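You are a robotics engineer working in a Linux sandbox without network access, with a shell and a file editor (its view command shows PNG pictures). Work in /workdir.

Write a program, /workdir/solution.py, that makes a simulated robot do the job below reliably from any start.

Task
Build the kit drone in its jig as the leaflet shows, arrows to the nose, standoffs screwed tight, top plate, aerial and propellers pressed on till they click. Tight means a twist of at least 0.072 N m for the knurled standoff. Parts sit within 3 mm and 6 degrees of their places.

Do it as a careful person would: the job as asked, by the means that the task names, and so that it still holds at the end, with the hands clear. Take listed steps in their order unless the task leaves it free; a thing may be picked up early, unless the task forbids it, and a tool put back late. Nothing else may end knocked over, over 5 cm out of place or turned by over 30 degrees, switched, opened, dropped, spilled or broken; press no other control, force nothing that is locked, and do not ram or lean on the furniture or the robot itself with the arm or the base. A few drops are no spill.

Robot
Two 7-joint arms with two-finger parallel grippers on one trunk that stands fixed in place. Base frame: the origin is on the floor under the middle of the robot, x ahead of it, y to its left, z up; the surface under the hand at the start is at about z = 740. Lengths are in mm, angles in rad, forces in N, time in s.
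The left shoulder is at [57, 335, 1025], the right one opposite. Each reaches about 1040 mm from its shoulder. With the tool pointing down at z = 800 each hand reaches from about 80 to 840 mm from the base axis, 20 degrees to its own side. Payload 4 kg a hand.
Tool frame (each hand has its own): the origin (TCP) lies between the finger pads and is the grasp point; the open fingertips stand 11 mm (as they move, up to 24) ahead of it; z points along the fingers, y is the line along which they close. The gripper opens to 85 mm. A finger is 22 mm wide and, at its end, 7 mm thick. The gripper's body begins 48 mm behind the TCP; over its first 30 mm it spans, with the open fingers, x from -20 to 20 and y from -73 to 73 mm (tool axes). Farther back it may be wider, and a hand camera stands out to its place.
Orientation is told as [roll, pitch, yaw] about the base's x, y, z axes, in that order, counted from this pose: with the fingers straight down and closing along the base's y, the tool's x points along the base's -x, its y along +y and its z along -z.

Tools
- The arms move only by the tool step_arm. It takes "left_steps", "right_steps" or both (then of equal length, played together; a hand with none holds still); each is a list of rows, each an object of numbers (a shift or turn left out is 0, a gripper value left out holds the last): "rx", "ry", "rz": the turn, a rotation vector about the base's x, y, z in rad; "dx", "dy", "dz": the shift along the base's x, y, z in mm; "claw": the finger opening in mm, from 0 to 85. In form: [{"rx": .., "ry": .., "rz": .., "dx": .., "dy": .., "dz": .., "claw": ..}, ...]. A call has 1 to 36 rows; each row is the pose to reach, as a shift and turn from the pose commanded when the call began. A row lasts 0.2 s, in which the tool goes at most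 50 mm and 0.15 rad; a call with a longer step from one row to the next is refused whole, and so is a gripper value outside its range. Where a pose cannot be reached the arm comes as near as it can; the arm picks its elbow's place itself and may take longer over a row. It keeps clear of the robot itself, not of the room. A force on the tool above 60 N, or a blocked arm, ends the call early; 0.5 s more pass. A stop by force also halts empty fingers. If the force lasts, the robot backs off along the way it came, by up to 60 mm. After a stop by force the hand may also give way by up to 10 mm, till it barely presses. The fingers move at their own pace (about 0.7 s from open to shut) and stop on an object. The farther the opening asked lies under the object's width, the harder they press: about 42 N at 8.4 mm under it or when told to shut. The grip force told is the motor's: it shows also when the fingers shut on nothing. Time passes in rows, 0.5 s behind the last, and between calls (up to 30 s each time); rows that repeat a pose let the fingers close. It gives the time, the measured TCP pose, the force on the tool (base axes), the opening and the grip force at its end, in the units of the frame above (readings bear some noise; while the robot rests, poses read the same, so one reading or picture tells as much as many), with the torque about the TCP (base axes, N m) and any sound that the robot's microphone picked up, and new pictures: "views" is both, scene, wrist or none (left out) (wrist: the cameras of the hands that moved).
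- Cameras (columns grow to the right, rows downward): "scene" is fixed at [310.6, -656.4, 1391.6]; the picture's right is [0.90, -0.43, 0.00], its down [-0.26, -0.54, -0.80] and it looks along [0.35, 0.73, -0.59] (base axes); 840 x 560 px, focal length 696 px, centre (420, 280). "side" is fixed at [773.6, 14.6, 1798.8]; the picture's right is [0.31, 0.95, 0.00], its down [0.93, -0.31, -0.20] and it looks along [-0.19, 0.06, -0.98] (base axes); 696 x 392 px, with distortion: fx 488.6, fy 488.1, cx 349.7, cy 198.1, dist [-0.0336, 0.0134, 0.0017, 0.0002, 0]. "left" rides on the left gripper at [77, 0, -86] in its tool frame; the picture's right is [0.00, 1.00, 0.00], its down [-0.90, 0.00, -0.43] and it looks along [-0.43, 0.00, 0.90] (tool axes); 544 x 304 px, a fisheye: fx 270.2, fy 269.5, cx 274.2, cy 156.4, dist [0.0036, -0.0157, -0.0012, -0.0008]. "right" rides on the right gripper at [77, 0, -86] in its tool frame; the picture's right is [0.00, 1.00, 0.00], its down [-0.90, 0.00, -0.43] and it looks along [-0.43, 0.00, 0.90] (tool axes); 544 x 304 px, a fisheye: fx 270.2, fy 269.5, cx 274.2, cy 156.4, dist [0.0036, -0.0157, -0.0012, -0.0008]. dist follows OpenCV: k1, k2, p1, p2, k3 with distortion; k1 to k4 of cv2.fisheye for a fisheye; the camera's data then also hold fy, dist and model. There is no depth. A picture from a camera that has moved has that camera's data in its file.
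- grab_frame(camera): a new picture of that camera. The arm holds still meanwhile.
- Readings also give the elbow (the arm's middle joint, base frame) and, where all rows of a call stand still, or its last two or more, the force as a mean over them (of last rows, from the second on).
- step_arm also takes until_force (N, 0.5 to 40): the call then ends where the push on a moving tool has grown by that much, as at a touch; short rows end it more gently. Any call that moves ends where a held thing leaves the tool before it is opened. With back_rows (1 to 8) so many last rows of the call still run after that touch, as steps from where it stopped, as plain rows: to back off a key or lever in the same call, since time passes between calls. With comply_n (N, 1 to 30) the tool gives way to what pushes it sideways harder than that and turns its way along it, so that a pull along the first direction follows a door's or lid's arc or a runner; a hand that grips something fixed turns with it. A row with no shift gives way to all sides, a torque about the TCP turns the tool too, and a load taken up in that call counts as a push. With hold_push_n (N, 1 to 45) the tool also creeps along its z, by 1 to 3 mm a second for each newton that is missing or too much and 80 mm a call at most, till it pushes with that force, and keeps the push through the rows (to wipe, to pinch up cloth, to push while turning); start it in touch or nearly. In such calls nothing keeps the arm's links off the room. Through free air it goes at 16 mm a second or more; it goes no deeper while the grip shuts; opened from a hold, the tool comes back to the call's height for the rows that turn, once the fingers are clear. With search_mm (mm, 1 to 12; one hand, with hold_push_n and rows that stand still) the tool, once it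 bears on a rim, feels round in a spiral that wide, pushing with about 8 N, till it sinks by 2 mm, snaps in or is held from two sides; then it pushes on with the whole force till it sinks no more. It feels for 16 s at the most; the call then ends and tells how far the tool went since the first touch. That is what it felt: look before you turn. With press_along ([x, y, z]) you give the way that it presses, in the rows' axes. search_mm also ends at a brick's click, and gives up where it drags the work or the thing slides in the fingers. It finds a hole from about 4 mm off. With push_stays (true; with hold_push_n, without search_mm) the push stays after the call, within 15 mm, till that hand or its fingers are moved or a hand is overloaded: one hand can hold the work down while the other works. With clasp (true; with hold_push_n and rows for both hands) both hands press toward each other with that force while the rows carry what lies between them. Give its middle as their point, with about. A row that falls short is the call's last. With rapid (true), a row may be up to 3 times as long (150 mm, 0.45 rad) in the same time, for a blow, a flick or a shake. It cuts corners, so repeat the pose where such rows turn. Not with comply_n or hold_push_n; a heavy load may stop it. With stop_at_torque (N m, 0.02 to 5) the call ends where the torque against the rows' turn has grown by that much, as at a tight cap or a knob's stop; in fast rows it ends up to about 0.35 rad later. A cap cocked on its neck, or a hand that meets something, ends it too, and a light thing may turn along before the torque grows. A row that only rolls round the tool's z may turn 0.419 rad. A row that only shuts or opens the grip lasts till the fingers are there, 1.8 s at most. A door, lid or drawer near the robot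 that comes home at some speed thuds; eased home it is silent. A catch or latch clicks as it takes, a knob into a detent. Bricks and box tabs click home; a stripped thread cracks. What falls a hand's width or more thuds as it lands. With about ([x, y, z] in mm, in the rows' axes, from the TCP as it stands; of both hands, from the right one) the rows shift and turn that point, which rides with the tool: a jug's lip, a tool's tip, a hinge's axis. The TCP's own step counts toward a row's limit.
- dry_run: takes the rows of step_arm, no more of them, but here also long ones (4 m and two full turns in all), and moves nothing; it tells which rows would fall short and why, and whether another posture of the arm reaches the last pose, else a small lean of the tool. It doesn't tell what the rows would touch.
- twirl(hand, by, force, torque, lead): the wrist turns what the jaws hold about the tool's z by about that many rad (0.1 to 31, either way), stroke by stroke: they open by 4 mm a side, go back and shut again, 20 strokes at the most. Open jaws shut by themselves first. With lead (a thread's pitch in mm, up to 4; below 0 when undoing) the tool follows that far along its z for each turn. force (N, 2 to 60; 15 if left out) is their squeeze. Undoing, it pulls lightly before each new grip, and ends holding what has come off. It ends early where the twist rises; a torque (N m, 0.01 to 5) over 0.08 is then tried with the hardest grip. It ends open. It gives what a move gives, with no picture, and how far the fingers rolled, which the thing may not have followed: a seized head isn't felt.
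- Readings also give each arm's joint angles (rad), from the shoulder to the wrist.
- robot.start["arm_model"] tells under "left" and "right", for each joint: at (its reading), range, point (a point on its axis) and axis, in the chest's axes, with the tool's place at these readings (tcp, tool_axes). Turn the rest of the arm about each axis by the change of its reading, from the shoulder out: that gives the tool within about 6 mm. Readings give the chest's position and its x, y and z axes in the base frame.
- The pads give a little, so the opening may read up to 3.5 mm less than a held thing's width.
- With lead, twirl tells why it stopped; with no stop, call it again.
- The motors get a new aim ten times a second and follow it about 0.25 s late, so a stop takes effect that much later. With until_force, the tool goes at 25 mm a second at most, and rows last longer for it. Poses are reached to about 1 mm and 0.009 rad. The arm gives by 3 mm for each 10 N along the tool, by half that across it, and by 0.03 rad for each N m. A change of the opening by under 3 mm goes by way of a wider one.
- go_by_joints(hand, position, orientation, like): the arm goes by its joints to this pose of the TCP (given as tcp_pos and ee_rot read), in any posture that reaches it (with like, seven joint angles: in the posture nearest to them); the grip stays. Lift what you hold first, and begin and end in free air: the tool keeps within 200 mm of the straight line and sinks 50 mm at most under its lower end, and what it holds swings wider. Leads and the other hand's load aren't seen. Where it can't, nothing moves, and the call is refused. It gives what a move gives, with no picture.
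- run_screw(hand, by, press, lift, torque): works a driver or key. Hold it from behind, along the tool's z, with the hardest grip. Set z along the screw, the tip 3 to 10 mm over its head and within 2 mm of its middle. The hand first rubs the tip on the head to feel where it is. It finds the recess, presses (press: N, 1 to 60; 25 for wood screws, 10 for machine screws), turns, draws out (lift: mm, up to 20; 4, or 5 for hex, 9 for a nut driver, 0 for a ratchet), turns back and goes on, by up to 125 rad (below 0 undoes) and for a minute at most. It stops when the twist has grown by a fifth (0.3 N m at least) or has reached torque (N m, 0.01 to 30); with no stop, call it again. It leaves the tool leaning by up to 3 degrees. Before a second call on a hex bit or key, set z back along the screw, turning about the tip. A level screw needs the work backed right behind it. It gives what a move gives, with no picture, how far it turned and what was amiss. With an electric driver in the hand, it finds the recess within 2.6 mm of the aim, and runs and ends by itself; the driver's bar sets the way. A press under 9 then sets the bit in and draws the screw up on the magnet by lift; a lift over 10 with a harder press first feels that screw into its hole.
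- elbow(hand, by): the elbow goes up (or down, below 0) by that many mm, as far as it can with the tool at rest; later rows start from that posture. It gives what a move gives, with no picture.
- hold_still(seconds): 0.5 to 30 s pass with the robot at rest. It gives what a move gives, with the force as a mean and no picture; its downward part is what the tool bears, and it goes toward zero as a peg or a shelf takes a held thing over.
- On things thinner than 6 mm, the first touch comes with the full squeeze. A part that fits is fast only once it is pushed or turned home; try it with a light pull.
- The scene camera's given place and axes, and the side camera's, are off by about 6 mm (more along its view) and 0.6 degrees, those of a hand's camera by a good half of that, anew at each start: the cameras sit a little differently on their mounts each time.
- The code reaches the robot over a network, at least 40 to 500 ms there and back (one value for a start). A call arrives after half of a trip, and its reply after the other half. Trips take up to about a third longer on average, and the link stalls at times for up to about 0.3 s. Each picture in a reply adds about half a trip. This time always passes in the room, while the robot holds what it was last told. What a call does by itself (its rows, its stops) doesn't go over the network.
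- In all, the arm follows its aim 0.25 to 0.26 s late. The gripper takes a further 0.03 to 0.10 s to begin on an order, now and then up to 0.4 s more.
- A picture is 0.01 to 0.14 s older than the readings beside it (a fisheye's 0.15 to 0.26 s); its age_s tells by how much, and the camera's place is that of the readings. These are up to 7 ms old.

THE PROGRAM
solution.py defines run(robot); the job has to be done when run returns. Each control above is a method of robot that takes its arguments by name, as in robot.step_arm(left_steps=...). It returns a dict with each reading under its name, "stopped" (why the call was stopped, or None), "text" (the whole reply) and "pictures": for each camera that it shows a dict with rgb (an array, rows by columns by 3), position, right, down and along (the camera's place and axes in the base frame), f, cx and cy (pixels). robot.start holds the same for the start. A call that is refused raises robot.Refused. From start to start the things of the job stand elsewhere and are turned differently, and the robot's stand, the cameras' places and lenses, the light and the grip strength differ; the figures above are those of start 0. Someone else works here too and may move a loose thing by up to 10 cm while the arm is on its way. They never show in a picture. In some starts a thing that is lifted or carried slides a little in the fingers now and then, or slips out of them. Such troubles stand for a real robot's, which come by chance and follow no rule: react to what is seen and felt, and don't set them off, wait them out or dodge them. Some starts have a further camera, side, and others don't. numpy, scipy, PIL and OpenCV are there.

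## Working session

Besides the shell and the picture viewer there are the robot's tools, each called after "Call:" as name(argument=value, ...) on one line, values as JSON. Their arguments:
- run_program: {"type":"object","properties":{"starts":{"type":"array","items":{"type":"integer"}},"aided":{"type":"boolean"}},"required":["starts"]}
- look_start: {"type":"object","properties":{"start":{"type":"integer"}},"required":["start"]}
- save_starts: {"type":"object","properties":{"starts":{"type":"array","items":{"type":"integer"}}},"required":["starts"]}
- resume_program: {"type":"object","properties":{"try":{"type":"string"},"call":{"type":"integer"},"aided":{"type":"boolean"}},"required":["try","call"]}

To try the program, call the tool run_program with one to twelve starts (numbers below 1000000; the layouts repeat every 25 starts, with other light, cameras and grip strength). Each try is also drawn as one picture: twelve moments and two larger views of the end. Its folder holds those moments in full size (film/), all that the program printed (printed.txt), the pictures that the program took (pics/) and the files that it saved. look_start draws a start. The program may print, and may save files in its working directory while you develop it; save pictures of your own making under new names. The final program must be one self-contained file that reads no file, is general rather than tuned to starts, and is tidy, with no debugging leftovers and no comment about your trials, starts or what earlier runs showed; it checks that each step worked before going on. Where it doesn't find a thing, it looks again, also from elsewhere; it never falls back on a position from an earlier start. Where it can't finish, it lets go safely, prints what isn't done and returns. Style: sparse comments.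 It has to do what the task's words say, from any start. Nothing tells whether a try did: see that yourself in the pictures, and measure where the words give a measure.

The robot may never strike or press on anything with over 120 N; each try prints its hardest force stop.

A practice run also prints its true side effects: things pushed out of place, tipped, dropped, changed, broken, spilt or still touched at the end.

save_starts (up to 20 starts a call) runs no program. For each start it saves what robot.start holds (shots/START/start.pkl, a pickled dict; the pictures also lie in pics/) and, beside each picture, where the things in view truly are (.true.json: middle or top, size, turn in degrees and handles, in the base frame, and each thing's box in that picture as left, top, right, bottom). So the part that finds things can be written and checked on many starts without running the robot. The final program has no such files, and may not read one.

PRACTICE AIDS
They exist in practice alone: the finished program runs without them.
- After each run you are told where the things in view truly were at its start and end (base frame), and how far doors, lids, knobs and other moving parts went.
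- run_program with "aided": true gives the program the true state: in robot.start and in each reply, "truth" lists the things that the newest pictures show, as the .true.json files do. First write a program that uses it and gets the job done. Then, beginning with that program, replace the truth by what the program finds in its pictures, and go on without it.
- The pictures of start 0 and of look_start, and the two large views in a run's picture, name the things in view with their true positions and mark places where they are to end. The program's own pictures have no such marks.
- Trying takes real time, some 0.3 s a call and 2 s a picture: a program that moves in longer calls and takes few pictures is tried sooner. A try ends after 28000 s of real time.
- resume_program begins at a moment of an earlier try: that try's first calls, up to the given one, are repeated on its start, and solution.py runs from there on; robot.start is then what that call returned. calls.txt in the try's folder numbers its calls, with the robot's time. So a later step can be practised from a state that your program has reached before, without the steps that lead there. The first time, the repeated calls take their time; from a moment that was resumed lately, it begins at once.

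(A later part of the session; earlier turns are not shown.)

```bash
cd /workdir && cat src/d_view.py src/e_hand.py
```

```text
# ---------------------------------------------------------------- pictures

MOUNT = pose((76.85, 0, -86.05), turn((-0.3486, -0.3486, 1.5414)))
MAT_COLOUR = np.array([0.93, 1.075, 1.0], np.float32)
HUES = {YELLOW: (51, 9, 0.46), BLUE: (220, 16, 0.31), ORANGE: (24, 12, 0.46), PURPLE: (273, 24, 0.24),
        RED: (359, 11, 0.36), GREEN: (136, 22, 0.22), GOLD: (42, 15, 0.3)}
SHADE = np.array([3, 1, 2, 1, 3.5, 6, 5, 5, 4, 5, 3, 4, 2.5, 3, 3, 0])


def likeness(rgb):
    """How well each pixel (colour-balanced, the mat being 1 bright) agrees with each paint, 0 to 1."""
    rgb = rgb + np.float32(0.02)
    hue, sat, value = np.moveaxis(cv2.cvtColor(rgb, cv2.COLOR_RGB2HSV), -1, 0)
    red, green, blue = np.moveaxis(rgb, -1, 0) / value

    def tint(middle, width):
        return ramp(abs((hue - middle + 180) % 360 - 180), 1.5 * width, 0.7 * width)

    like = np.full((HAND + 1,) + hue.shape, 0.5, np.float32)
    for paint, (middle, width, least) in HUES.items():
        least = least * (1 - 0.17 * ramp(value, 1, 1.5)) if paint == ORANGE else least
        like[paint] = tint(middle, width) * ramp(sat, 0.75 * least, 1.2 * least)
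    like[MAT] = ramp(green - (red + blue) / 2, 0.04, 0.075) * ramp(green - red, 0.03, 0.08) * ramp(sat, 0.3, 0.22)
    like[WOOD] = tint(46, 17) * ramp(sat, 0.07, 0.15) * ramp(sat, 0.65, 0.52)
    like[STEEL] = plain = ramp(sat, 0.32, 0.2) * (1 - like[MAT]) * (1 - like[WOOD])
    like[WHITE] = plain * ramp(value, 0.35, 0.8)
    like[BLACK] = like[HAND] = np.maximum(plain * ramp(value, 1.0, 0.6), ramp(value, 0.33, 0.22))
    like[CARBON] = np.maximum(plain * ramp(value, 1.8, 1.2), like[BLACK])
    return like


class Camera:
    """What is learnt of a hand camera: its seat on the tool, the bias of its readings and its colour cast."""

    def __init__(self):
        self.mount, self.bias, self.mat = MOUNT, np.zeros(6), []

    def balance(self, rgb):
        few = np.ascontiguousarray(rgb[::4, ::4])
        hue, sat, value = np.moveaxis(cv2.cvtColor(few, cv2.COLOR_RGB2HSV), -1, 0)
        mat = few[(hue > 45) & (hue < 102) & (sat > 15) & (sat < 110) & (value > 50) & (value < 250)]
        if len(mat) > 800:
            self.mat.append(np.median(mat, 0))
        self.gain = (MAT_COLOUR / np.median(self.mat or [135 * MAT_COLOUR], 0)).astype(np.float32)


class View:
    """One picture of a hand camera."""

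    def __init__(self, picture, camera, opening):
        self.camera, self.opening = camera, opening
        axes = np.column_stack([picture[k] for k in ("right", "down", "along")])
        self.reading = pose(picture["position"], turn(rotvec(axes))) @ inverse(MOUNT)
        self.focal = np.array([picture["f"], picture["fy"]])
        self.centre = np.array([picture["cx"], picture["cy"]])
        self.lens = np.r_[np.asarray(picture["dist"])[::-1], 1]
        self.rgb = np.ascontiguousarray(picture["rgb"])
        self.size = np.array(self.rgb.shape[1::-1])
        camera.balance(self.rgb)

    @property
    def tool(self):
        return nudged(self.reading, self.camera.bias)

    @property
    def pose(self):
        return self.tool @ self.camera.mount

    @property
    def eye(self):
        return self.pose[:3, 3]

    def project(self, points):
        q = apply(inverse(self.pose), points)
        r = norm(q[..., :2]) + 1e-9
        angle = np.minimum(np.arctan2(r, q[..., 2]), 1.4)
        return q[..., :2] * (angle * np.polyval(self.lens, angle ** 2) / r)[..., None] * self.focal + self.centre

    def rays(self, pixels):
        m = (pixels - self.centre) / self.focal
        angle = r = norm(m) + 1e-9
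        for _ in range(5):
            angle = r / np.polyval(self.lens, np.minimum(angle, 1.4) ** 2)
        local = np.concatenate([m * (np.sin(angle) / r)[..., None], np.cos(angle)[..., None]], -1)
        return local @ self.pose[:3, :3].T

    def shows(self, pixels, margin=2):
        inside = ((pixels > margin) & (pixels < self.size - 1 - margin)).all(-1)
        return inside & (norm(pixels - self.centre) < 272 - margin)

    def colours(self, pixels, how=cv2.INTER_LINEAR):
        rgb = cv2.remap(self.rgb, pixels.astype(np.float32), None, how, borderMode=cv2.BORDER_REPLICATE)
        return np.minimum(rgb * self.camera.gain, (np.float32(510) - rgb.min(-1, keepdims=True)) * self.camera.gain.min())

    def fingers(self):
        return finger_shape(round(self.opening)), self.tool

    def cover(self, things, paints, margin):
        """A mask of the pixels on the solids that bear one of the paints."""
        mask = np.zeros(self.rgb.shape[:2], np.uint8)
        for shape, T in things:
            for corners, paint in shape.solids:
                if paint in paints:
                    outline = cv2.convexHull(self.project(apply(T, corners)).round().astype(np.int32))
                    cv2.fillConvexPoly(mask, outline, 1)
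        return cv2.dilate(mask, None, iterations=margin) > 0

    def clear(self):
        pixels = np.indices(self.size).T
        return self.shows(pixels, 1) & ~self.cover([self.fingers()], [HAND], 7)

    def like(self):
        return (likeness(self.colours(np.indices(self.size).T)) * self.clear * 255).astype(np.uint8)

    def cells(self, points):
        """Row and column of the pixels that show the points."""
        pixels = self.project(points).round().astype(int).clip(0, self.size - 1)
        return pixels[..., 1], pixels[..., 0]


@functools.lru_cache(None)
def finger_shape(opening):
    return Shape(finger_solids(opening), 10)


# ---------------------------------------------------------------- fitting models to pictures

def visible_edges(view, shape, T, others=()):
    """Edge points of the shape that show in a view: place, pixel, normal, length and paint on both sides."""
    eye = view.eye
    facing = np.einsum("nkj,nj->nk", shape.edge_faces, apply(inverse(T), eye) - shape.edge_at) > 0
    index = np.flatnonzero((facing[:, 0] != facing[:, 1]) | (facing[:, 0] & shape.crease))
    at = apply(T, shape.edge_at[index])
    pixel = view.project(at)
    keep = view.shows(pixel, 3)
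    index, at, pixel = index[keep], at[keep], pixel[keep]
    along = (view.project(at + shape.edge_span[index] @ T[:3, :3].T * 0.1) - pixel) * 10
    normal = unit(along) @ [[0, 1], [-1, 0]]
    things = [(shape, T), view.fingers(), *others]
    keep = cast_all(things, eye, unit(at - eye))[0] > norm(at - eye) - 0.3
    index, at, pixel, along, normal = index[keep], at[keep], pixel[keep], along[keep], normal[keep]
    rays = view.rays(np.r_[pixel - 0.3 * normal, pixel + 0.3 * normal])
    depth, paint, face, _ = (v.reshape((2, len(at)) + v.shape[1:]) for v in cast_all(things, eye, rays))
    joined = (paint[0] == paint[1]) & (depth < norm(at - eye) + 3).all(0)
    keep = ~(joined & ((face[0] * face[1]).sum(1) > 0.75)) & (paint != ANY).any(0)
    weight = np.minimum(norm(along), 3) / 3 * np.where(paint[0] == paint[1], 0.4, 1)
    view.index = index[keep]  # DEV
    return at[keep], pixel[keep], normal[keep], weight[keep], paint[:, keep]


class Edges:
    """The picture's edges found across each visible model edge, up to reach pixels away."""

    def __init__(self, view, shape, T, others, reach):
        at, pixel, normal, self.weight, paint = visible_edges(view, shape, T, others)
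        self.at = at
        self.pixel, self.normal, self.index = pixel, normal, view.index  # DEV
        self.slope = np.stack([((view.project(at + 0.05 * a) - pixel) * normal).sum(1) * 20 for a in (X, Y, Z)], 1)
        self.found, self.strength = np.zeros((2, len(at), 4))
        if not len(at):
            return
        steps = np.arange(-reach - 2, reach + 2.1, 0.5)
        line = pixel[:, None] + normal[:, None] * steps[:, None]
        along = (normal @ [[0, 1], [-1, 0]])[:, None]
        colour = sum(view.colours(line + k * along, cv2.INTER_CUBIC) for k in (-1, 0, 1)) / 3
        linear = colour.clip(0) ** 1.5
        change = norm(linear[:, 4:-2] - linear[:, 2:-4])
        before, after = colour[:, 1:-7], colour[:, 7:-1]
        a, b, c = change[:, :-2], change[:, 1:-1], change[:, 2:]
        place = steps[4:-4] + 0.25 * (c - a) / np.maximum(2 * b - a - c, 1e-6)
        contrast = norm(colour[:, 5:-3] - colour[:, 3:-5]) / (norm(colour[:, 4:-4]) + 0.3)
        like, rows = likeness(colour), np.arange(len(at))
        one, two = like[paint[0], rows], like[paint[1], rows]
        fits = one[:, 1:-7] - one[:, 7:-1] + two[:, 7:-1] - two[:, 1:-7]
        vivid = (paint >= YELLOW) & (paint < HAND)
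        fits += vivid[0, :, None] * (one[:, 1:-7] - 0.5) + vivid[1, :, None] * (two[:, 7:-1] - 0.5)
        lighter = np.clip((SHADE[paint[1]] - SHADE[paint[0]]) / 4, -0.5, 0.5)
        fits += lighter[:, None] * np.sign((after - before).sum(-1))
        strength = ((b > a) & (b >= c)) * ramp(contrast, 0.015, 0.11) * (0.1 + 0.9 * ramp(fits, -0.8, 0.5))
        best = np.argsort(-strength * (1 + 0.2 * contrast), 1)[:, :4]
        self.strength = np.take_along_axis(strength, best, 1)
        self.found = np.where(self.strength > 0, np.take_along_axis(place, best, 1), 0)

    def jacobian(self, about):
        return np.c_[self.slope, np.cross(self.at - about, self.slope)]


def settle(edges, J, prior, pull, widths):
    """The step that lays model edges on picture edges, by soft assignment in narrowing windows."""
    found, strength, weight = (np.concatenate([getattr(e, k) for e in edges]) for k in ("found", "strength", "weight"))
    step = np.zeros(J.shape[1])
    for width in widths:
        for _ in range(3):
            vote = strength * np.exp(-0.5 * ((found - (J @ step)[:, None]) / width) ** 2)
            total = vote.sum(1)
            aim = (vote * found).sum(1) / (total + 1e-9)
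            w = weight * total / (total + 0.25) / width ** 2
            H = J.T @ (J * w[:, None]) + prior
            step = np.linalg.solve(H, J.T @ (w * aim) + prior @ pull)
    vote = strength * np.exp(-0.5 * ((found - (J @ step)[:, None]) / 0.7) ** 2)
    return step, (weight * vote.max(1)).sum() / (weight.sum() + 3)


RESTING = (20, 20, 0.05, 1e-3, 1e-3, 0.5)
LEVEL = (5, 5, 3, 1e-3, 1e-3, 0.2)
LOOSE = (5, 5, 5, 0.2, 0.2, 0.2)


def fit(views, shape, T, spread=RESTING, others=(), reaches=(6, 3, 2), axes=np.eye(3)):
    """Refines a pose; spread is how far it may be off along and about the axes. Gives pose and support."""
    frame = np.kron(np.eye(2), axes)
    prior, guess, support = frame @ np.diag(np.array(spread, float) ** -2) @ frame.T, T, 0.0
    for reach in reaches:
        edges = [Edges(view, shape, T, others, reach) for view in views]
        J = np.concatenate([e.jacobian(T[:3, 3]) for e in edges])
        step, support = settle(edges, J, prior, offset(T, guess), (reach / 2, reach / 3, reach / 4))
        T = nudged(T, step)
    return T, support


def calibrate(cameras, views, shape, T):
    """Fits a fixed thing's pose and the cameras' mounts and biases together. Gives pose and support."""
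    each = np.repeat([4, 0.008, 0.5, 0.001], 3).tolist()
    prior, guess = np.diag(np.r_[20, 20, 2, 1e-4, 1e-4, 0.2, each * len(cameras)] ** -2.0), T
    for reach in (22, 14, 8, 4, 2, 2):
        edges, rows = [Edges(view, shape, T, (), reach) for view in views], []
        for e, view in zip(edges, views):
            own = np.c_[e.jacobian(view.eye) @ np.kron(np.eye(2), view.tool[:3, :3]), e.jacobian(view.tool[:3, 3])]
            rows.append(np.c_[e.jacobian(T[:3, 3]), np.kron([view.camera is c for c in cameras], -own)])
        pull = np.concatenate([offset(T, guess)] + [np.r_[offset(c.mount, MOUNT), -c.bias] for c in cameras])
        step, support = settle(edges, np.concatenate(rows), 8 * prior, pull, (reach / 2, reach / 3, reach / 4))
        T = nudged(T, step[:6])
        for camera, change in zip(cameras, step[6:].reshape(-1, 12)):
            camera.mount, camera.bias = nudged(camera.mount, change[:6]), camera.bias + change[6:]
    return T, support


# ---------------------------------------------------------------- the arms

DOWN = np.diag([-1.0, 1, -1])
UPPER_ARM, FOREARM, WRIST = 420.8, 314.4, 309.5
PARK, PARK_JOINTS = (420, 560, 1000), [-0.57, 0.35, 0, 1.6, 0, 1.2, 0]
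Posture = collections.namedtuple("Posture", "reach stoop bend flex roll")


class Setback(Exception):
    """A step did not work out; the caller may try it again."""


def aim(at, yaw, lean=(0, 0, 0)):
    return pose(at, turn(lean) @ turn(Z * yaw) @ DOWN)


def lean_and_yaw(T):
    lean = unit(np.cross(-Z, T[:3, 2])) * np.arccos(np.clip(-T[2, 2], -1, 1))
    return lean, heading(turn(-lean) @ T[:3, :3] @ DOWN)


def nearest_turn(angle, to):
    return to + (angle - to + np.pi) % (2 * np.pi) - np.pi


class Link:
    """The robot with its newest readings and a count of the clicks heard."""

    def __init__(self, robot):
        self.robot, self.state, self.clicks = robot, dict(robot.start), 0

    def call(self, control, **arguments):
        try:
            reply = getattr(self.robot, control)(**arguments)
        except self.robot.Refused as refusal:
            raise Setback(f"{control} was refused ({refusal})")
        self.state.update(reply)
        self.clicks += any(sound in str(reply.get("heard")) for sound in ("snap", "click"))
        trace(control, arguments, reply)  # DEV
        return reply


class Hand:
    def __init__(self, link, name):
        self.link, self.name = link, name
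        self.side = 1 if name == "left" else -1
        self.shoulder = np.array(link.state["chest position"]) + (60, 330 * self.side, 0)
        self.camera, self.biases = Camera(), []
        self.order, self.doubt, self.load = self.tool, 0.3, None
        self.park = self.rolled(aim(np.multiply(PARK, (1, self.side, 1)), 0), np.pi)

    def read(self, key):
        return np.array(self.link.state[f"{self.name}_{key}"], float)

    @property
    def opening(self):
        return float(np.clip(self.read("opening"), 0, 85))

    @property
    def force(self):
        return self.read("contact_force")

    @property
    def reading(self):
        return pose(self.read("tcp_pos"), Rotation.from_euler("xyz", self.read("ee_rot")).as_matrix() @ DOWN)

    @property
    def tool(self):
        return nudged(self.reading, np.mean(self.biases or [0], 0) + self.camera.bias)

    @property
    def parked(self):
        return self.near(self.park, 30, np.inf)

    @property
    def roll(self):
        return nearest_turn(self.posture(self.order).roll, np.pi - self.side * self.read("joint angles")[6])

    @property
    def folded(self):
        joints = self.read("joint angles")
        return min(joints[[1, 5]]) < -0.15 or max(abs(joints[[2, 4]])) > 2.4

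    def near(self, goal, shift, angle):
        miss = offset(self.tool, goal)
        return norm(miss[:3]) < shift and norm(miss[3:]) < angle

    def look(self):
        self.link.call("hold_still", seconds=0.5)
        picture = self.link.call("grab_frame", camera=self.name)["pictures"][self.name]
        view = View(picture, self.camera, self.opening)
        self.biases.append(offset(self.reading, view.reading))
        keep(view, picture, self)  # DEV
        return view

    def posture(self, T):
        """With the elbow up: shoulder-to-wrist distance, the upper arm's angle from upright, the wrist's bend,
        the part of that in the arm's plane, and the wrist's roll from its stop."""
        span = T[:3, 3] - WRIST * T[:3, 2] - self.shoulder
        out, across = unit(span), unit(np.cross(Z, span))
        d = min(norm(span), UPPER_ARM + FOREARM)
        along = min((UPPER_ARM ** 2 - FOREARM ** 2 + d ** 2) / (2 * d), UPPER_ARM)
        elbow = out * along + np.cross(out, across) * np.sqrt(UPPER_ARM ** 2 - along ** 2)
        forearm = unit(span - elbow)
        hinge, straight = np.cross(forearm, T[:3, 2]), forearm @ T[:3, 2]
        return Posture(norm(span), np.arctan2(np.cross(Z, elbow) @ across, elbow[2]),
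                       np.arctan2(norm(hinge), straight), np.arctan2(hinge @ across, straight),
                       np.arctan2(-hinge @ T[:3, 0], hinge @ T[:3, 1]) % (2 * np.pi))

    def strain(self, T):
        """How awkward a tool pose is: 0 for easy, infinite for out of reach."""
        arm = self.posture(T)
        if not (265 < arm.reach < 727 and arm.stoop > 0.05 and arm.flex > 0.05 and arm.bend < 1.97):
            return np.inf
        return float(ramp(arm.reach, 670, 727) ** 2 + ramp(arm.reach, 340, 265) + ramp(arm.bend, 1.8, 1.97)
                     + ramp(min(arm.stoop, arm.flex), 0.3, 0.05) + ramp(abs(arm.roll - np.pi), np.pi - 0.4, np.pi))

    def eased(self, T, about):
        """The tool pose, leaned about a point toward the shoulder or away from it as far as the arm needs."""
        def excess(P):
            arm = self.posture(P)
            return max(0, (arm.reach - 705) / 300, 0.2 - arm.stoop, 0.3 - arm.flex)

        axis = unit(np.cross(Z, self.shoulder - about))
        return min((pose(about, turn(axis * 0.05 * k)) @ pose(-about) @ T for k in sorted(range(-18, 19), key=abs)),
                   key=excess)

    def rolled(self, T, roll):
        return T @ pose(rot=turn(Z * (self.posture(T).roll - roll)))

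    def play(self, poses, claw=None, row=0, **options):
        """Runs through tool poses, one a row, with a new opening from one row on. Tells whether it got there."""
        start = self.order
        rows = [dict(zip(("dx", "dy", "dz", "rx", "ry", "rz"), offset(start, T).tolist())) for T in poses]
        if claw is not None:
            rows[row]["claw"] = float(np.clip(claw, 0, 85))
        stopped = self.link.call("step_arm", **{f"{self.name}_steps": rows}, **options)["stopped"]
        way = offset(start, poses[-1])
        arrived = not stopped and "out of reach" not in self.link.state["text"]
        if arrived:
            self.order = poses[-1]
            if way.any() and norm(self.force) < 2.5:
                self.track(0.3 if norm(way[:3]) < 60 else 1.5)
        elif "row's line" in str(stopped) and norm(way[3:]) < 0.05 and norm(way[:3]) < 60:
            share = offset(start, self.tool)[:3] @ way[:3] / (way[:3] @ way[:3] + 1e-9)
            self.order = nudged(start, way * np.r_[[share] * 3, [np.clip(share, 0, 1)] * 3])
        else:
            self.rebase()
        return arrived

    def track(self, scatter):
        """Rows count from the commanded pose; the tool scatters round it, so it is followed with a filter."""
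        miss = offset(self.order, self.tool)
        self.doubt += 0.01 + 10 * (norm(miss[:3]) > 5 * np.sqrt(scatter) or norm(miss[3:]) > 0.04)
        gain = self.doubt / (self.doubt + scatter)
        self.order, self.doubt = nudged(self.order, gain * miss), self.doubt * (1 - gain)

    def rebase(self):
        self.order, self.doubt = self.tool, 0.5

    def path(self, *goals, stride=40):
        """Tool poses on the way through some goals, turning the way that keeps the wrist off its stop."""
        start, roll, poses = self.order, self.roll, []
        for goal in goals:
            (lean0, yaw0), (lean1, yaw1) = lean_and_yaw(start), lean_and_yaw(goal)
            shift, twist = goal[:3, 3] - start[:3, 3], nearest_turn(yaw1 - yaw0, 0)

            def between(count):
                return [aim(start[:3, 3] + shift * s, yaw0 + twist * s, lean0 + (lean1 - lean0) * s)
                        for s in np.arange(1, count + 1) / count]

            roll = np.unwrap([roll] + [self.posture(T).roll for T in between(8)])[-1]
            if abs(roll - np.pi) > np.pi and (abs(twist) > 0.2 or norm(shift[:2]) > 60):
                back = 2 * np.pi * np.sign(roll - np.pi)
                twist, roll = twist - back, roll - back
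            poses += between(int(np.ceil(max(norm(shift) / stride, (norm(lean1 - lean0) + abs(twist)) / 0.14) - 1e-6)))
            start = goal
        return poses or [start]

    def move(self, *goals, claw=None, stride=40, **options):
        """Goes through some goals, narrowing the fingers at once or widening them at the end."""
        poses = self.path(*goals, stride=stride)
        when = len(poses) - 1 if claw and claw > self.opening else 0
        return all(self.play(poses[first:first + 36], claw if when // 36 == first // 36 else None, when % 36, **options)
                   for first in range(0, len(poses), 36))

    def grip(self, opening):
        self.play([self.order] * 2, opening)

    def unfold(self):
        """Brings an arm whose shoulder or wrist has flipped over back into its usual posture, and parks it."""
        angles = Rotation.from_matrix(self.park[:3, :3] @ DOWN).as_euler("xyz").tolist()
        self.move(raised(self.order, max(0, 950 - self.order[2, 3])))
        for x, y in ((460, 330), (400, 470), (300, 470), (460, 400), (330, 520)):
            self.move(pose((x, y * self.side, 1040), self.order[:3, :3]))
            with contextlib.suppress(Setback):
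                self.link.call("go_by_joints", hand=self.name, position=self.park[:3, 3].tolist(),
                               orientation=angles, like=PARK_JOINTS)
                self.rebase()
            if not self.folded:
                break


def hand_boxes(narrow, wide):
    """Boxes round the hand, as low and high corners, while its opening goes from wide to narrow."""
    tip, inner, outer = fingertip(narrow), narrow / 2, wide / 2
    boxes = [(-20, 20, -73, 73, -78, -45), (-38, 38, -42, 42, -140, -75), (40, 103, -16, 16, -135, -77),
             (-57, -38, -20, 20, -138, -92), (-48, 48, -48, 48, -330, -135), (40, 92, -47, 47, -180, -138)]
    for s, (half, thick, back) in itertools.product((1, -1), ((11.2, 7.5, 0), (8, 10.5, 7), (8, 15, 17), (20, 33, 39))):
        boxes.append((-half, half, s * inner, s * (outer + thick), -48, tip - back))
    return np.sort(np.reshape(boxes, (-1, 3, 2)), 2).transpose(0, 2, 1)


def box_corners(boxes):
    return np.concatenate([boxes[:, pick, range(3)] for pick in itertools.product((0, 1), repeat=3)])


def gaps(boxes, T, points):
    """How far those points that are close are from boxes placed at T; below zero inside one."""
    local = apply(inverse(T), points)
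    local = local[((local > boxes.min((0, 1)) - 20) & (local < boxes.max((0, 1)) + 20)).all(1)].T
    outside = [abs(local[k] - boxes[:, :, k].mean(1)[:, None]) - np.diff(boxes[:, :, k]) / 2 for k in range(3)]
    return np.max(outside, 0).min(0)


def gap(boxes, T, points):
    return gaps(boxes, T, points).min(initial=20)


def crowding(boxes, T, points, margin):
    """Zero while all the points keep the margin; it grows with the number that don't."""
    return np.sqrt((ramp(gaps(boxes, T, points), margin, -3) ** 2).sum())
```

```bash
cd /workdir && cat src/f_find.py src/g_bench.py
```

```text
# ---------------------------------------------------------------- finding things

TABLE, CELL = 740, 5
LIKELY, SURE = 0.45, 0.62
GRID = np.moveaxis(np.mgrid[220:980:CELL, -640:640:CELL, 0:1][..., 0], 0, -1).astype(float)
LEVELS = np.r_[0, 7, 14, 22, 30, 40, 55, 70:291:20]
LEAFLET_SLOPE = 1.9


def disc(radius):
    return cv2.getStructuringElement(cv2.MORPH_ELLIPSE, (int(radius / CELL) * 2 + 1,) * 2)


def share_seen(views, paint, height):
    """For each cell of the table, how much it looks like the paint, trusting steep views most."""
    total, weights = 0, 1e-3
    for view in views:
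        cells = view.cells(GRID + Z * height)
        weight = view.clear[cells] * unit(GRID + Z * height - view.eye)[..., 2] ** 8
        total, weights = total + weight * view.like[paint][cells] / 255, weights + weight
    return total / weights


def find_board(views, shape):
    """The pose of a wooden board on the mat, or None."""
    low, high = shape.corners.min(0), shape.corners.max(0)
    bare = (1 - share_seen(views, MAT, TABLE - low[2])).astype(np.float32)
    around_it, guesses = np.moveaxis(np.mgrid[-34:35, -34:35], 0, -1) * CELL, []
    for yaw in np.arange(36) * np.pi / 36:
        outside = (abs(around_it @ turn(Z * yaw)[:2, :2]) - high[:2]).max(-1)
        inner, rim = outside < 0, (outside > 0) & (outside < 18)
        edge = inner & (outside > -18)
        score = cv2.filter2D(bare, -1, (inner / inner.sum() + edge / edge.sum()) / 2 - rim / rim.sum())
        guesses.append((score.max(), GRID.reshape(-1, 3)[score.argmax()], yaw))
    score, at, yaw = max(guesses, key=lambda guess: guess[0])
    if score < 0.6:
        return None
    views, ways = sorted(views, key=lambda view: norm(view.project(at + Z * TABLE) - view.centre))[:3], []
    for T in (flat(*at[:2], TABLE - low[2], yaw + a) for a in (0, np.pi)):
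        fits = [fit([view], shape, T, (9, 9, 9, 1e-3, 1e-3, 0.1), reaches=(14, 8, 4, 2)) for view in views]
        marks = [view.like[RED][view.cells(apply(F, corners.mean(0)))] / 255
                 for corners, paint in shape.solids if paint == RED for view, (F, _) in zip(views, fits)]
        middle = nudged(T, np.median([offset(T, F) for F, _ in fits], 0) * [1, 1, 1, 0, 0, 1])
        ways.append((sum(support for _, support in fits) + sum(marks), middle))
    return max(ways, key=lambda way: way[0])[1]


class Table:
    """What stands on the mat: each cell's greatest possible height, given where the mat was seen."""

    def __init__(self, views, height, boards):
        self.height, self.level = height, np.full(GRID.shape[:2], len(LEVELS) - 1)
        for shape, T in boards:
            self.forget(shape, T)
        self.boards = self.level == 0
        for view in views:
            self.carve(view)
        large = cv2.morphologyEx((self.level > 0).astype(np.uint8), cv2.MORPH_OPEN, disc(38))
        self.clutter = (cv2.dilate(large, disc(15)) > 0) & (self.level > 0)
        # Large things lie flat or, like the leaflet, lean back from their near edge.
        most = np.searchsorted(LEVELS, np.cumsum(self.clutter, 0) * CELL * LEAFLET_SLOPE)
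        self.level = np.where(self.clutter, np.minimum(self.level, most), self.level)

    def cells(self, points):
        index = ((points - GRID[0, 0])[..., :2] / CELL).round().astype(int).clip(0, np.array(self.level.shape) - 1)
        return index[..., 0], index[..., 1]

    def cluttered(self, point):
        return self.clutter[self.cells(point)]

    def carve(self, view):
        mat = cv2.erode(cv2.blur(view.like[MAT], (3, 3)), None) > 170
        for k, z in enumerate(LEVELS):
            standing = np.nonzero(self.level > k)
            points = GRID[standing] + Z * (self.height + z)
            free = mat[view.cells(points)] & (unit(view.eye - points)[:, 2] > 0.5)
            self.level[standing[0][free], standing[1][free]] = k

    def forget(self, shape, T):
        """Takes a thing whose shape is known out of the map."""
        mask = np.zeros(self.level.shape, np.uint8)
        mask[self.cells(apply(T, shape.cloud))] = 1
        self.level[cv2.dilate(mask, disc(10)) > 0] = 0

    def cloud(self):
        solid = np.arange(1, len(LEVELS)) <= ndimage.grey_opening(self.level, (2, 2))[..., None]
        i, j, k = np.nonzero(solid & ~ndimage.binary_erosion(solid, border_value=1))
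        return GRID[i, j] + np.outer(self.height + LEVELS[k + 1], Z)


class Search:
    """Looks for one kind of part in some views, passing over the things that are known already."""

    def __init__(self, kind, views, known, table):
        self.kind, self.views, self.known, self.table = kind, views, known, table
        paints = (CARBON, STEEL, WHITE) if kind.key == WHITE else (kind.key,)
        self.key = {view: view.like[kind.key] * ~view.cover(known, paints, 3) for view in views}

    def agreement(self, views, poses):
        """For poses that are turned much alike: how well the views' colours agree with the part's."""
        total, seen, shape = 0, 0.1, self.kind.shape
        for view in views:
            toward = unit(apply(inverse(poses[0]), view.eye) - shape.middle)
            points, paints, weights = shape.portrait(*np.round(toward * 5).astype(int))
            cells = view.cells(points @ poses[:, :3, :3].transpose(0, 2, 1) + poses[:, None, :3, 3])
            like = np.where(paints == self.kind.key, self.key[view][cells], view.like[(paints, *cells)])
            total, seen = total + like @ weights / 255, seen + view.clear[cells] @ weights.clip(0)
        return total / np.maximum(seen, 0.9)

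    def seeds(self):
        """Patches of the telltale paint, the best seen first: view and ray."""
        seeds = []
        for view in self.views:
            count, labels, stats, middles = cv2.connectedComponentsWithStats(
                cv2.morphologyEx((self.key[view] > 130).astype(np.uint8), cv2.MORPH_OPEN, np.ones((2, 2))))
            rays = view.rays(middles)
            for k in np.flatnonzero((stats[:, 4] > 14) & (rays[:, 2] < -0.6) & (np.arange(count) > 0)):
                distance = (self.table.height + 10 - view.eye[2]) / rays[k, 2]
                area = stats[k, 4] * (distance / view.focal[0]) ** 2
                if 25 < area < 2500:
                    merit = np.sqrt(min(area, 600)) * self.key[view][labels == k].mean() ** 2 / distance
                    seeds.append((merit / (1 + 99 * self.table.cluttered(view.eye + rays[k] * distance)), view, rays[k]))
        return [seed[1:] for seed in sorted(seeds, key=lambda seed: -seed[0])]

    def guesses(self, view, ray):
        """The best ways to lay the part under a seed, from that one view."""
        kind, found = self.kind, []
        for rest in kind.rests:
            span = kind.spin if abs(rest[2, 2]) > 0.99 else 2 * np.pi
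            floor, ring = self.table.height + 8 - (kind.shape.corners @ rest[2]).min(), []
            for yaw in np.arange(0, span + 1e-3, np.pi / (24 if kind.shape.radius > 30 else 8)):
                R = turn(Z * yaw) @ rest
                points, paints, weights = kind.shape.portrait(*np.round(-ray @ R * 5).astype(int))
                marks = points[(paints == kind.key) & (weights > 0)]
                if len(marks):
                    marks = np.r_[[marks.mean(0)], marks[:30]] @ R.T
                    poses = np.tile(pose(rot=R), (len(marks), 1, 1))
                    poses[:, :3, 3] = view.eye + np.outer((floor + marks[:, 2] - view.eye[2]) / ray[2], ray) - marks
                    scores = self.agreement([view], poses)
                    ring.append((scores.max(), yaw, poses[scores.argmax()]))
            kept = []
            for score, yaw, T in sorted(ring, key=lambda entry: -entry[0]):
                if len(kept) < 4 and all(0.9 < abs(yaw - other) < span - 0.9 for other in kept):
                    kept.append(yaw)
                    found.append((score + 0.05 * (rest is kind.rests[0]), T))
        return [T for _, T in sorted(found, key=lambda entry: -entry[0])[:10]]

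    def polish(self, T, views, ray):
        """Improves a guess by random shifts and turns: across, lengthwise, and with more views along the ray."""
        rng, shape = np.random.default_rng(0), self.kind.shape
        turning = 2 / shape.radius if self.kind.spin or T[2, 2] < 0.9 else 0
        for across, along, deep in ((2.5, 0, 0), (1, 0, 0), (0.4, 0.3, 0), (1.5, 0.1, 0), (0, 0, 14),
                                    (1.5, 0, 4), (0.4, 0.25, 1), (0.7, 0, 2), (0.4, 0, 1)):
            dice = rng.normal(size=(5, 70)) * (np.arange(70) > 0)
            poses = np.tile(T, (70, 1, 1))
            poses[:, :3, :3] = Rotation.from_rotvec(np.outer(dice[4] * across * turning, Z)).as_matrix() @ T[:3, :3]
            poses[:, :3, 3] = (apply(T, shape.middle) - poses[:, :3, :3] @ shape.middle
                               + dice[:4].T @ [X * across, Y * across, T[:3, 0] * along * shape.radius, ray * deep])
            sunk = poses[:, 2, 3] + (shape.corners @ T[2, :3]).min() < self.table.height - 3
            scores = self.agreement(views if deep else views[:1], poses) - sunk
            T = poses[scores.argmax()]
        return scores.max(), T

    def showing(self, point):
        views = [view for view in self.views if view.clear[view.cells(point)]]
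        return sorted(views, key=lambda view: norm(view.eye - point))

    def measure(self, T, views):
        """Fits the part's edges, lying as it is guessed to or, if that is clearly better, tilted."""
        others = [(shape, P) for shape, P in self.known
                  if norm(apply(P, shape.cloud) - T[:3, 3]).min() < self.kind.shape.radius + 25]
        T, support = fit(views, self.kind.shape, T, LEVEL, others, (5, 3, 2))
        tilted, better = fit(views, self.kind.shape, T, LOOSE, others, (4, 2))
        if better > support + 0.07 or T[2, 2] < 0.9:
            T, support = tilted, better - 0.02
        return (self.agreement(views, T[None])[0] + support) / 2 + self.favour(T), T

    def favour(self, T):
        return 0.05 * (T[2, 2] > 0.9 and self.kind.spin != np.pi) - 0.17 * self.table.cluttered(T[:3, 3])

    def run(self, count, near=None):
        """The best few finds as (score, pose); given a place, only those about there."""
        finds, tried, shape = [], [], self.kind.shape
        for view, ray in self.seeds():
            point = view.eye + ray * (self.table.height + 10 - view.eye[2]) / ray[2]
            if (near is not None and norm(np.cross(near - view.eye, ray)) > shape.radius + 10
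                    or sum(norm(point - other) < 15 for other in tried) > 1
                    or any(norm(np.cross(apply(T, shape.cloud) - view.eye, ray)).min() < 6
                           for score, T in finds if score > SURE)):
                continue
            tried.append(point)
            views = [view] + [other for other in self.showing(point) if other is not view][:2]
            options = [self.polish(T, views, ray) for T in self.guesses(view, ray)]
            options = sorted(((score + self.favour(T), T) for score, T in options), key=lambda entry: -entry[0])
            options = [self.measure(T, views) for score, T in options[:6] if score > max(options[0][0] - 0.15, 0.3)]
            finds += sorted(options, key=lambda entry: -entry[0])[:1]
            if sum(score > SURE for score, _ in finds) >= count or len(tried) > 30:
                break
        distinct = []
        for score, T in sorted(finds, key=lambda entry: -entry[0]):
            if all(norm(apply(T, shape.middle) - apply(P, shape.middle)) > 0.25 * shape.radius + 5 for _, P in distinct):
                distinct.append((score, T))
        return distinct[:count]


# ---------------------------------------------------------------- the workbench as it is known

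SURVEY = ((360, 370), (560, 420), (760, 420), (770, 270), (760, 110), (560, 150), (360, 120))


class Part:
    def __init__(self, kind, T):
        self.kind, self.pose, self.fitted, self.tried = kind, T, False, []

    @property
    def middle(self):
        return apply(self.pose, self.kind.shape.middle)

    @property
    def upright(self):
        return self.pose[2, 2] > 0.995


class Bench:
    """Keeps track of where things are, and moves the hands among them."""

    def __init__(self, robot):
        self.link = Link(robot)
        self.hands = [Hand(self.link, name) for name in HANDS]
        self.boards, self.parts, self.rough = [], [], np.zeros((0, 3))
        self.floor, self.jig, self.table, self.stale = TABLE, None, None, False
        self.shifts = itertools.cycle((0, -30, 25, -15, 40))

    def things(self, but=None):
        held = [hand.load.part for hand in self.hands if hand.load]
        return self.boards + [(p.kind.shape, p.pose) for p in self.parts if p is not but and p not in held]

    def beside(self, part):
        return [(shape, T) for shape, T in self.things(part)
                if norm(apply(T, shape.cloud) - part.middle).min() < part.kind.shape.radius + 25]

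    def cloud(self, but=None):
        return np.concatenate([np.zeros((0, 3))] + [apply(T, shape.cloud) for shape, T in self.things(but)])

    def obstacles(self):
        points = np.r_[self.cloud(), self.rough]
        return points[points[:, 2] > self.floor + 25]

    def nearest_hand(self, point):
        return min(self.hands, key=lambda hand: norm(hand.shoulder - point) + 60 * hand.parked)

    def park(self, hand):
        if not hand.parked:
            self.travel(hand, hand.rolled(hand.park, np.clip(hand.roll, 0.7, 5.6)))

    def call_up(self, hand):
        self.park(self.hands[hand is self.hands[0]])

    def travel(self, hand, goal, claw=None):
        """Goes up, across and down, as low as is safe, drawing back first if something tall is in the way."""
        if hand.folded:
            hand.unfold()
        boxes, points, routes = hand_boxes(0, hand.opening), self.obstacles(), []
        if hand.load:
            corners = apply(hand.load.held, hand.load.part.kind.shape.corners)
            boxes = np.r_[boxes, [[corners.min(0), corners.max(0)]]]
        for height, back in itertools.product((50, 75, 100, 130, 170), (0, 120, 240)):
            ends = [raised(T, max(0, self.floor + height - apply(T, box_corners(boxes))[:, 2].min()))
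                    for T in (hand.order, goal)]
            line = max(T[0, 3] for T in ends) - back
            route = [ends[0], *(pose(X * min(0, max(line, 450) - T[0, 3])) @ T for T in ends), ends[1]]
            way = hand.path(*route, stride=25)[len(hand.path(ends[0], stride=25)) - 1:]
            crowd = max(crowding(boxes, T, points, 15) for T in way)
            stretch = max(0, max(hand.posture(T).reach for T in way) - 728)
            routes.append((2 * crowd + stretch + height / 50 + back / 100, crowd, route))
            if not crowd and not stretch:
                break
        _, crowd, route = min(routes, key=lambda entry: entry[0])
        guard = {"until_force": 5} if crowd > 1 else {}
        if not hand.move(*route, goal, claw=claw, stride=30 if hand.load else 45, **guard) or norm(hand.force) > 8:
            if not hand.near(goal, 10, 0.1) or norm(hand.force) > 8:
                raise Setback(f"the {hand.name} hand did not get through ({self.link.state['stopped']})")

    def look_at(self, hand, point, earlier=(), distance=80, roll=None):
        """A picture of a point, from another side than the earlier views."""
        self.call_up(hand)
        points, boxes, options = self.obstacles(), hand_boxes(hand.opening, 85), []
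        for farther, lean, turned in itertools.product((0, 50), (0, 0.3, 0.55), np.arange(0.5, 6, 0.4)):
            T = aim(point, 0, unit(np.cross(Z, hand.shoulder - point)) * lean) @ pose(Z * -(distance + farther))
            T = hand.rolled(hand.eased(T, point), turned)
            sight = unit(apply(T, MOUNT[:3, 3]) - point)
            fresh = min([norm(sight - unit(view.eye - point)) for view in earlier], default=1)
            cost = (min(hand.strain(T), 9) + lean + farther / 40 + 0.25 * abs(turned - (roll or hand.roll))
                    + 3 * ramp(fresh, 0.55, 0) + 2 * ramp(sight[2], 0.85, 0.5))
            options.append((cost, T))
        best = np.inf, None
        for cost, T in sorted(options, key=lambda option: option[0]):
            if cost < best[0]:
                best = min(best, (cost + 3 * crowding(boxes, T, points, 18), T), key=lambda option: option[0])
        self.travel(hand, best[1], 85)
        return hand.look()

    def look_twice(self, hand, point, distance=80, roll=None):
        first = self.look_at(hand, point, (), distance, roll and roll + np.copysign(1.3, hand.roll - roll))
        return [first, self.look_at(hand, point, [first], distance, roll)]

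    def overview(self):
        views, shift = [], next(self.shifts)
        for hand in self.hands:
            self.call_up(hand)
            for x, y in SURVEY:
                point = np.array([x, (y + shift) * hand.side, self.floor])
                self.travel(hand, hand.eased(aim(point + Z * 165, 0), point), 85)
                views.append(hand.look())
        return views

    def set_up(self):
        """Finds the jig, calibrates both cameras on it, and finds the parts."""
        views = self.overview()
        jig = find_board(views, JIG)
        if jig is None:
            raise Setback("the jig was not found")
        self.boards, middle = [(JIG, jig)], jig[:3, 3]
        for hand in self.hands[::-1]:
            self.call_up(hand)
            for k, distance in enumerate((150, 70, 100, 70, 150, 70, 150)):
                T = aim(middle, 0, unit(np.cross(Z, hand.shoulder - middle)) * 0.5 * (1 - k % 2))
                self.travel(hand, hand.eased(hand.rolled(T, 0.7 + 0.81 * k) @ pose((-25, 0, -distance)), middle))
                views.append(hand.look())
        jig, support = calibrate([hand.camera for hand in self.hands], views, JIG, jig)
        note("jig", show(jig), support)  # DEV
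        if support < 0.4:
            raise Setback("the cameras could not be calibrated on the jig")
        self.boards, self.floor = [(JIG, jig)], jig[2, 3] - JIG_HEIGHT
        for hand in self.hands:
            hand.rebase()
        tray = find_board(views, TRAY)
        if tray is not None:
            views += self.look_twice(self.nearest_hand(tray[:3, 3]), tray[:3, 3], 130)
            tray[2, 3] = self.floor - TRAY.corners[:, 2].min()
            self.boards.append((TRAY, fit(views[-2:], TRAY, tray)[0]))
        self.take_stock(views)
        self.jig = jig

    def look_round(self):
        views = self.overview()
        for _, T in self.boards:
            views += self.look_twice(self.nearest_hand(T[:3, 3]), T[:3, 3], 130)
        self.take_stock(views)

    def take_stock(self, views):
        """Maps the table anew and finds all the parts that are still loose."""
        self.table, self.stale = Table(views, self.floor, self.boards), False
        self.parts = [part for part in self.parts if part.fitted]
        for kind, count in KIT.items():
            count -= sum(part.kind is kind for part in self.parts)
            for score, T in Search(kind, views, self.things(), self.table).run(count) if count else ():
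                note("stock", kind.name, f"{score:.2f}", show(T))  # DEV
                if score > LIKELY:
                    self.parts.append(Part(kind, T))
        for shape, T in self.things():
            self.table.forget(shape, T)
        self.rough = self.table.cloud()

    def rest(self, part, views):
        """Lets a measured part stand exactly on the surface that it is on."""
        shape, T = part.kind.shape, part.pose
        if not part.kind.spin and T[2, 2] < 0.995:
            T = T @ flat(0, 0, 0, np.arctan2(T[2, 1], T[2, 0]))
        if abs(T[2, 2]) > 0.995:
            T = nudged(T, np.r_[0, 0, 0, swing(T[:3, 2], Z * np.sign(T[2, 2]))])
            low, middle = apply(T, shape.corners)[:, 2].min(), apply(T, shape.middle)
            depth = cast_all(self.boards, middle + (3.5, 0, 60), -Z[None])[0][0]
            drop = max(self.floor, middle[2] + 60 - depth) - low
            spread = RESTING if abs(drop) < 1.8 else LEVEL
            T = fit(views, shape, raised(T, drop * (spread is RESTING)), spread, self.beside(part), (3, 2))[0]
        part.pose = T

    def spot(self, part, views, near):
        search = Search(part.kind, views, self.things(part), self.table)
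        finds = search.run(1, part.middle if near else None) + ([search.measure(part.pose, views)] if near else [])
        score, T = max(finds, key=lambda find: find[0], default=(0, part.pose))
        note("spot", part.kind.name, near, f"{score:.2f}", show(T), offset(part.pose, T)[:3])  # DEV
        if score > LIKELY:
            part.pose = T
        return score

    def locate(self, part, hand, roll=None):
        """Measures a part from close by; if it has gone, looks round for it."""
        views = self.look_twice(hand, part.middle, roll=roll)
        score = self.spot(part, views, True)
        if score < SURE:
            views.append(self.look_at(hand, part.middle, views))
            score = self.spot(part, views, True)
        if score < LIKELY:
            self.stale = self.spot(part, self.look_twice(hand, part.middle, 170), False) < LIKELY
            raise Setback(f"the {part.kind.name} was not where it had been")
        self.rest(part, views)
        for view in views:
            self.table.carve(view)
        self.table.forget(part.kind.shape, part.pose)
        self.rough = self.table.cloud()

    def free_spots(self, part, count=3):
        """Places on the bare mat, near the part and in easy reach, that have room for it and the fingers."""
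        taken = (self.table.level > 0) | self.table.boards
        taken[self.table.cells(self.cloud(part))] = True
        room = ndimage.distance_transform_edt(~taken) * CELL - part.kind.shape.radius
        far = np.max([norm(GRID[..., :2] - hand.shoulder[:2]) for hand in self.hands], 0)
        cost = (np.maximum(45 - room, 0) ** 2 / 100 + np.maximum(far - 690, 0) / 20
                + np.maximum(360 - GRID[..., 0], 0) / 50 + norm(GRID[..., :2] - part.middle[:2]) / 500)
        spots = []
        for _ in range(count):
            spots.append(GRID.reshape(-1, 3)[cost.argmin()] + Z * self.floor)
            cost[norm(GRID[..., :2] - spots[-1][:2]) < 80] = np.inf
        return spots
```

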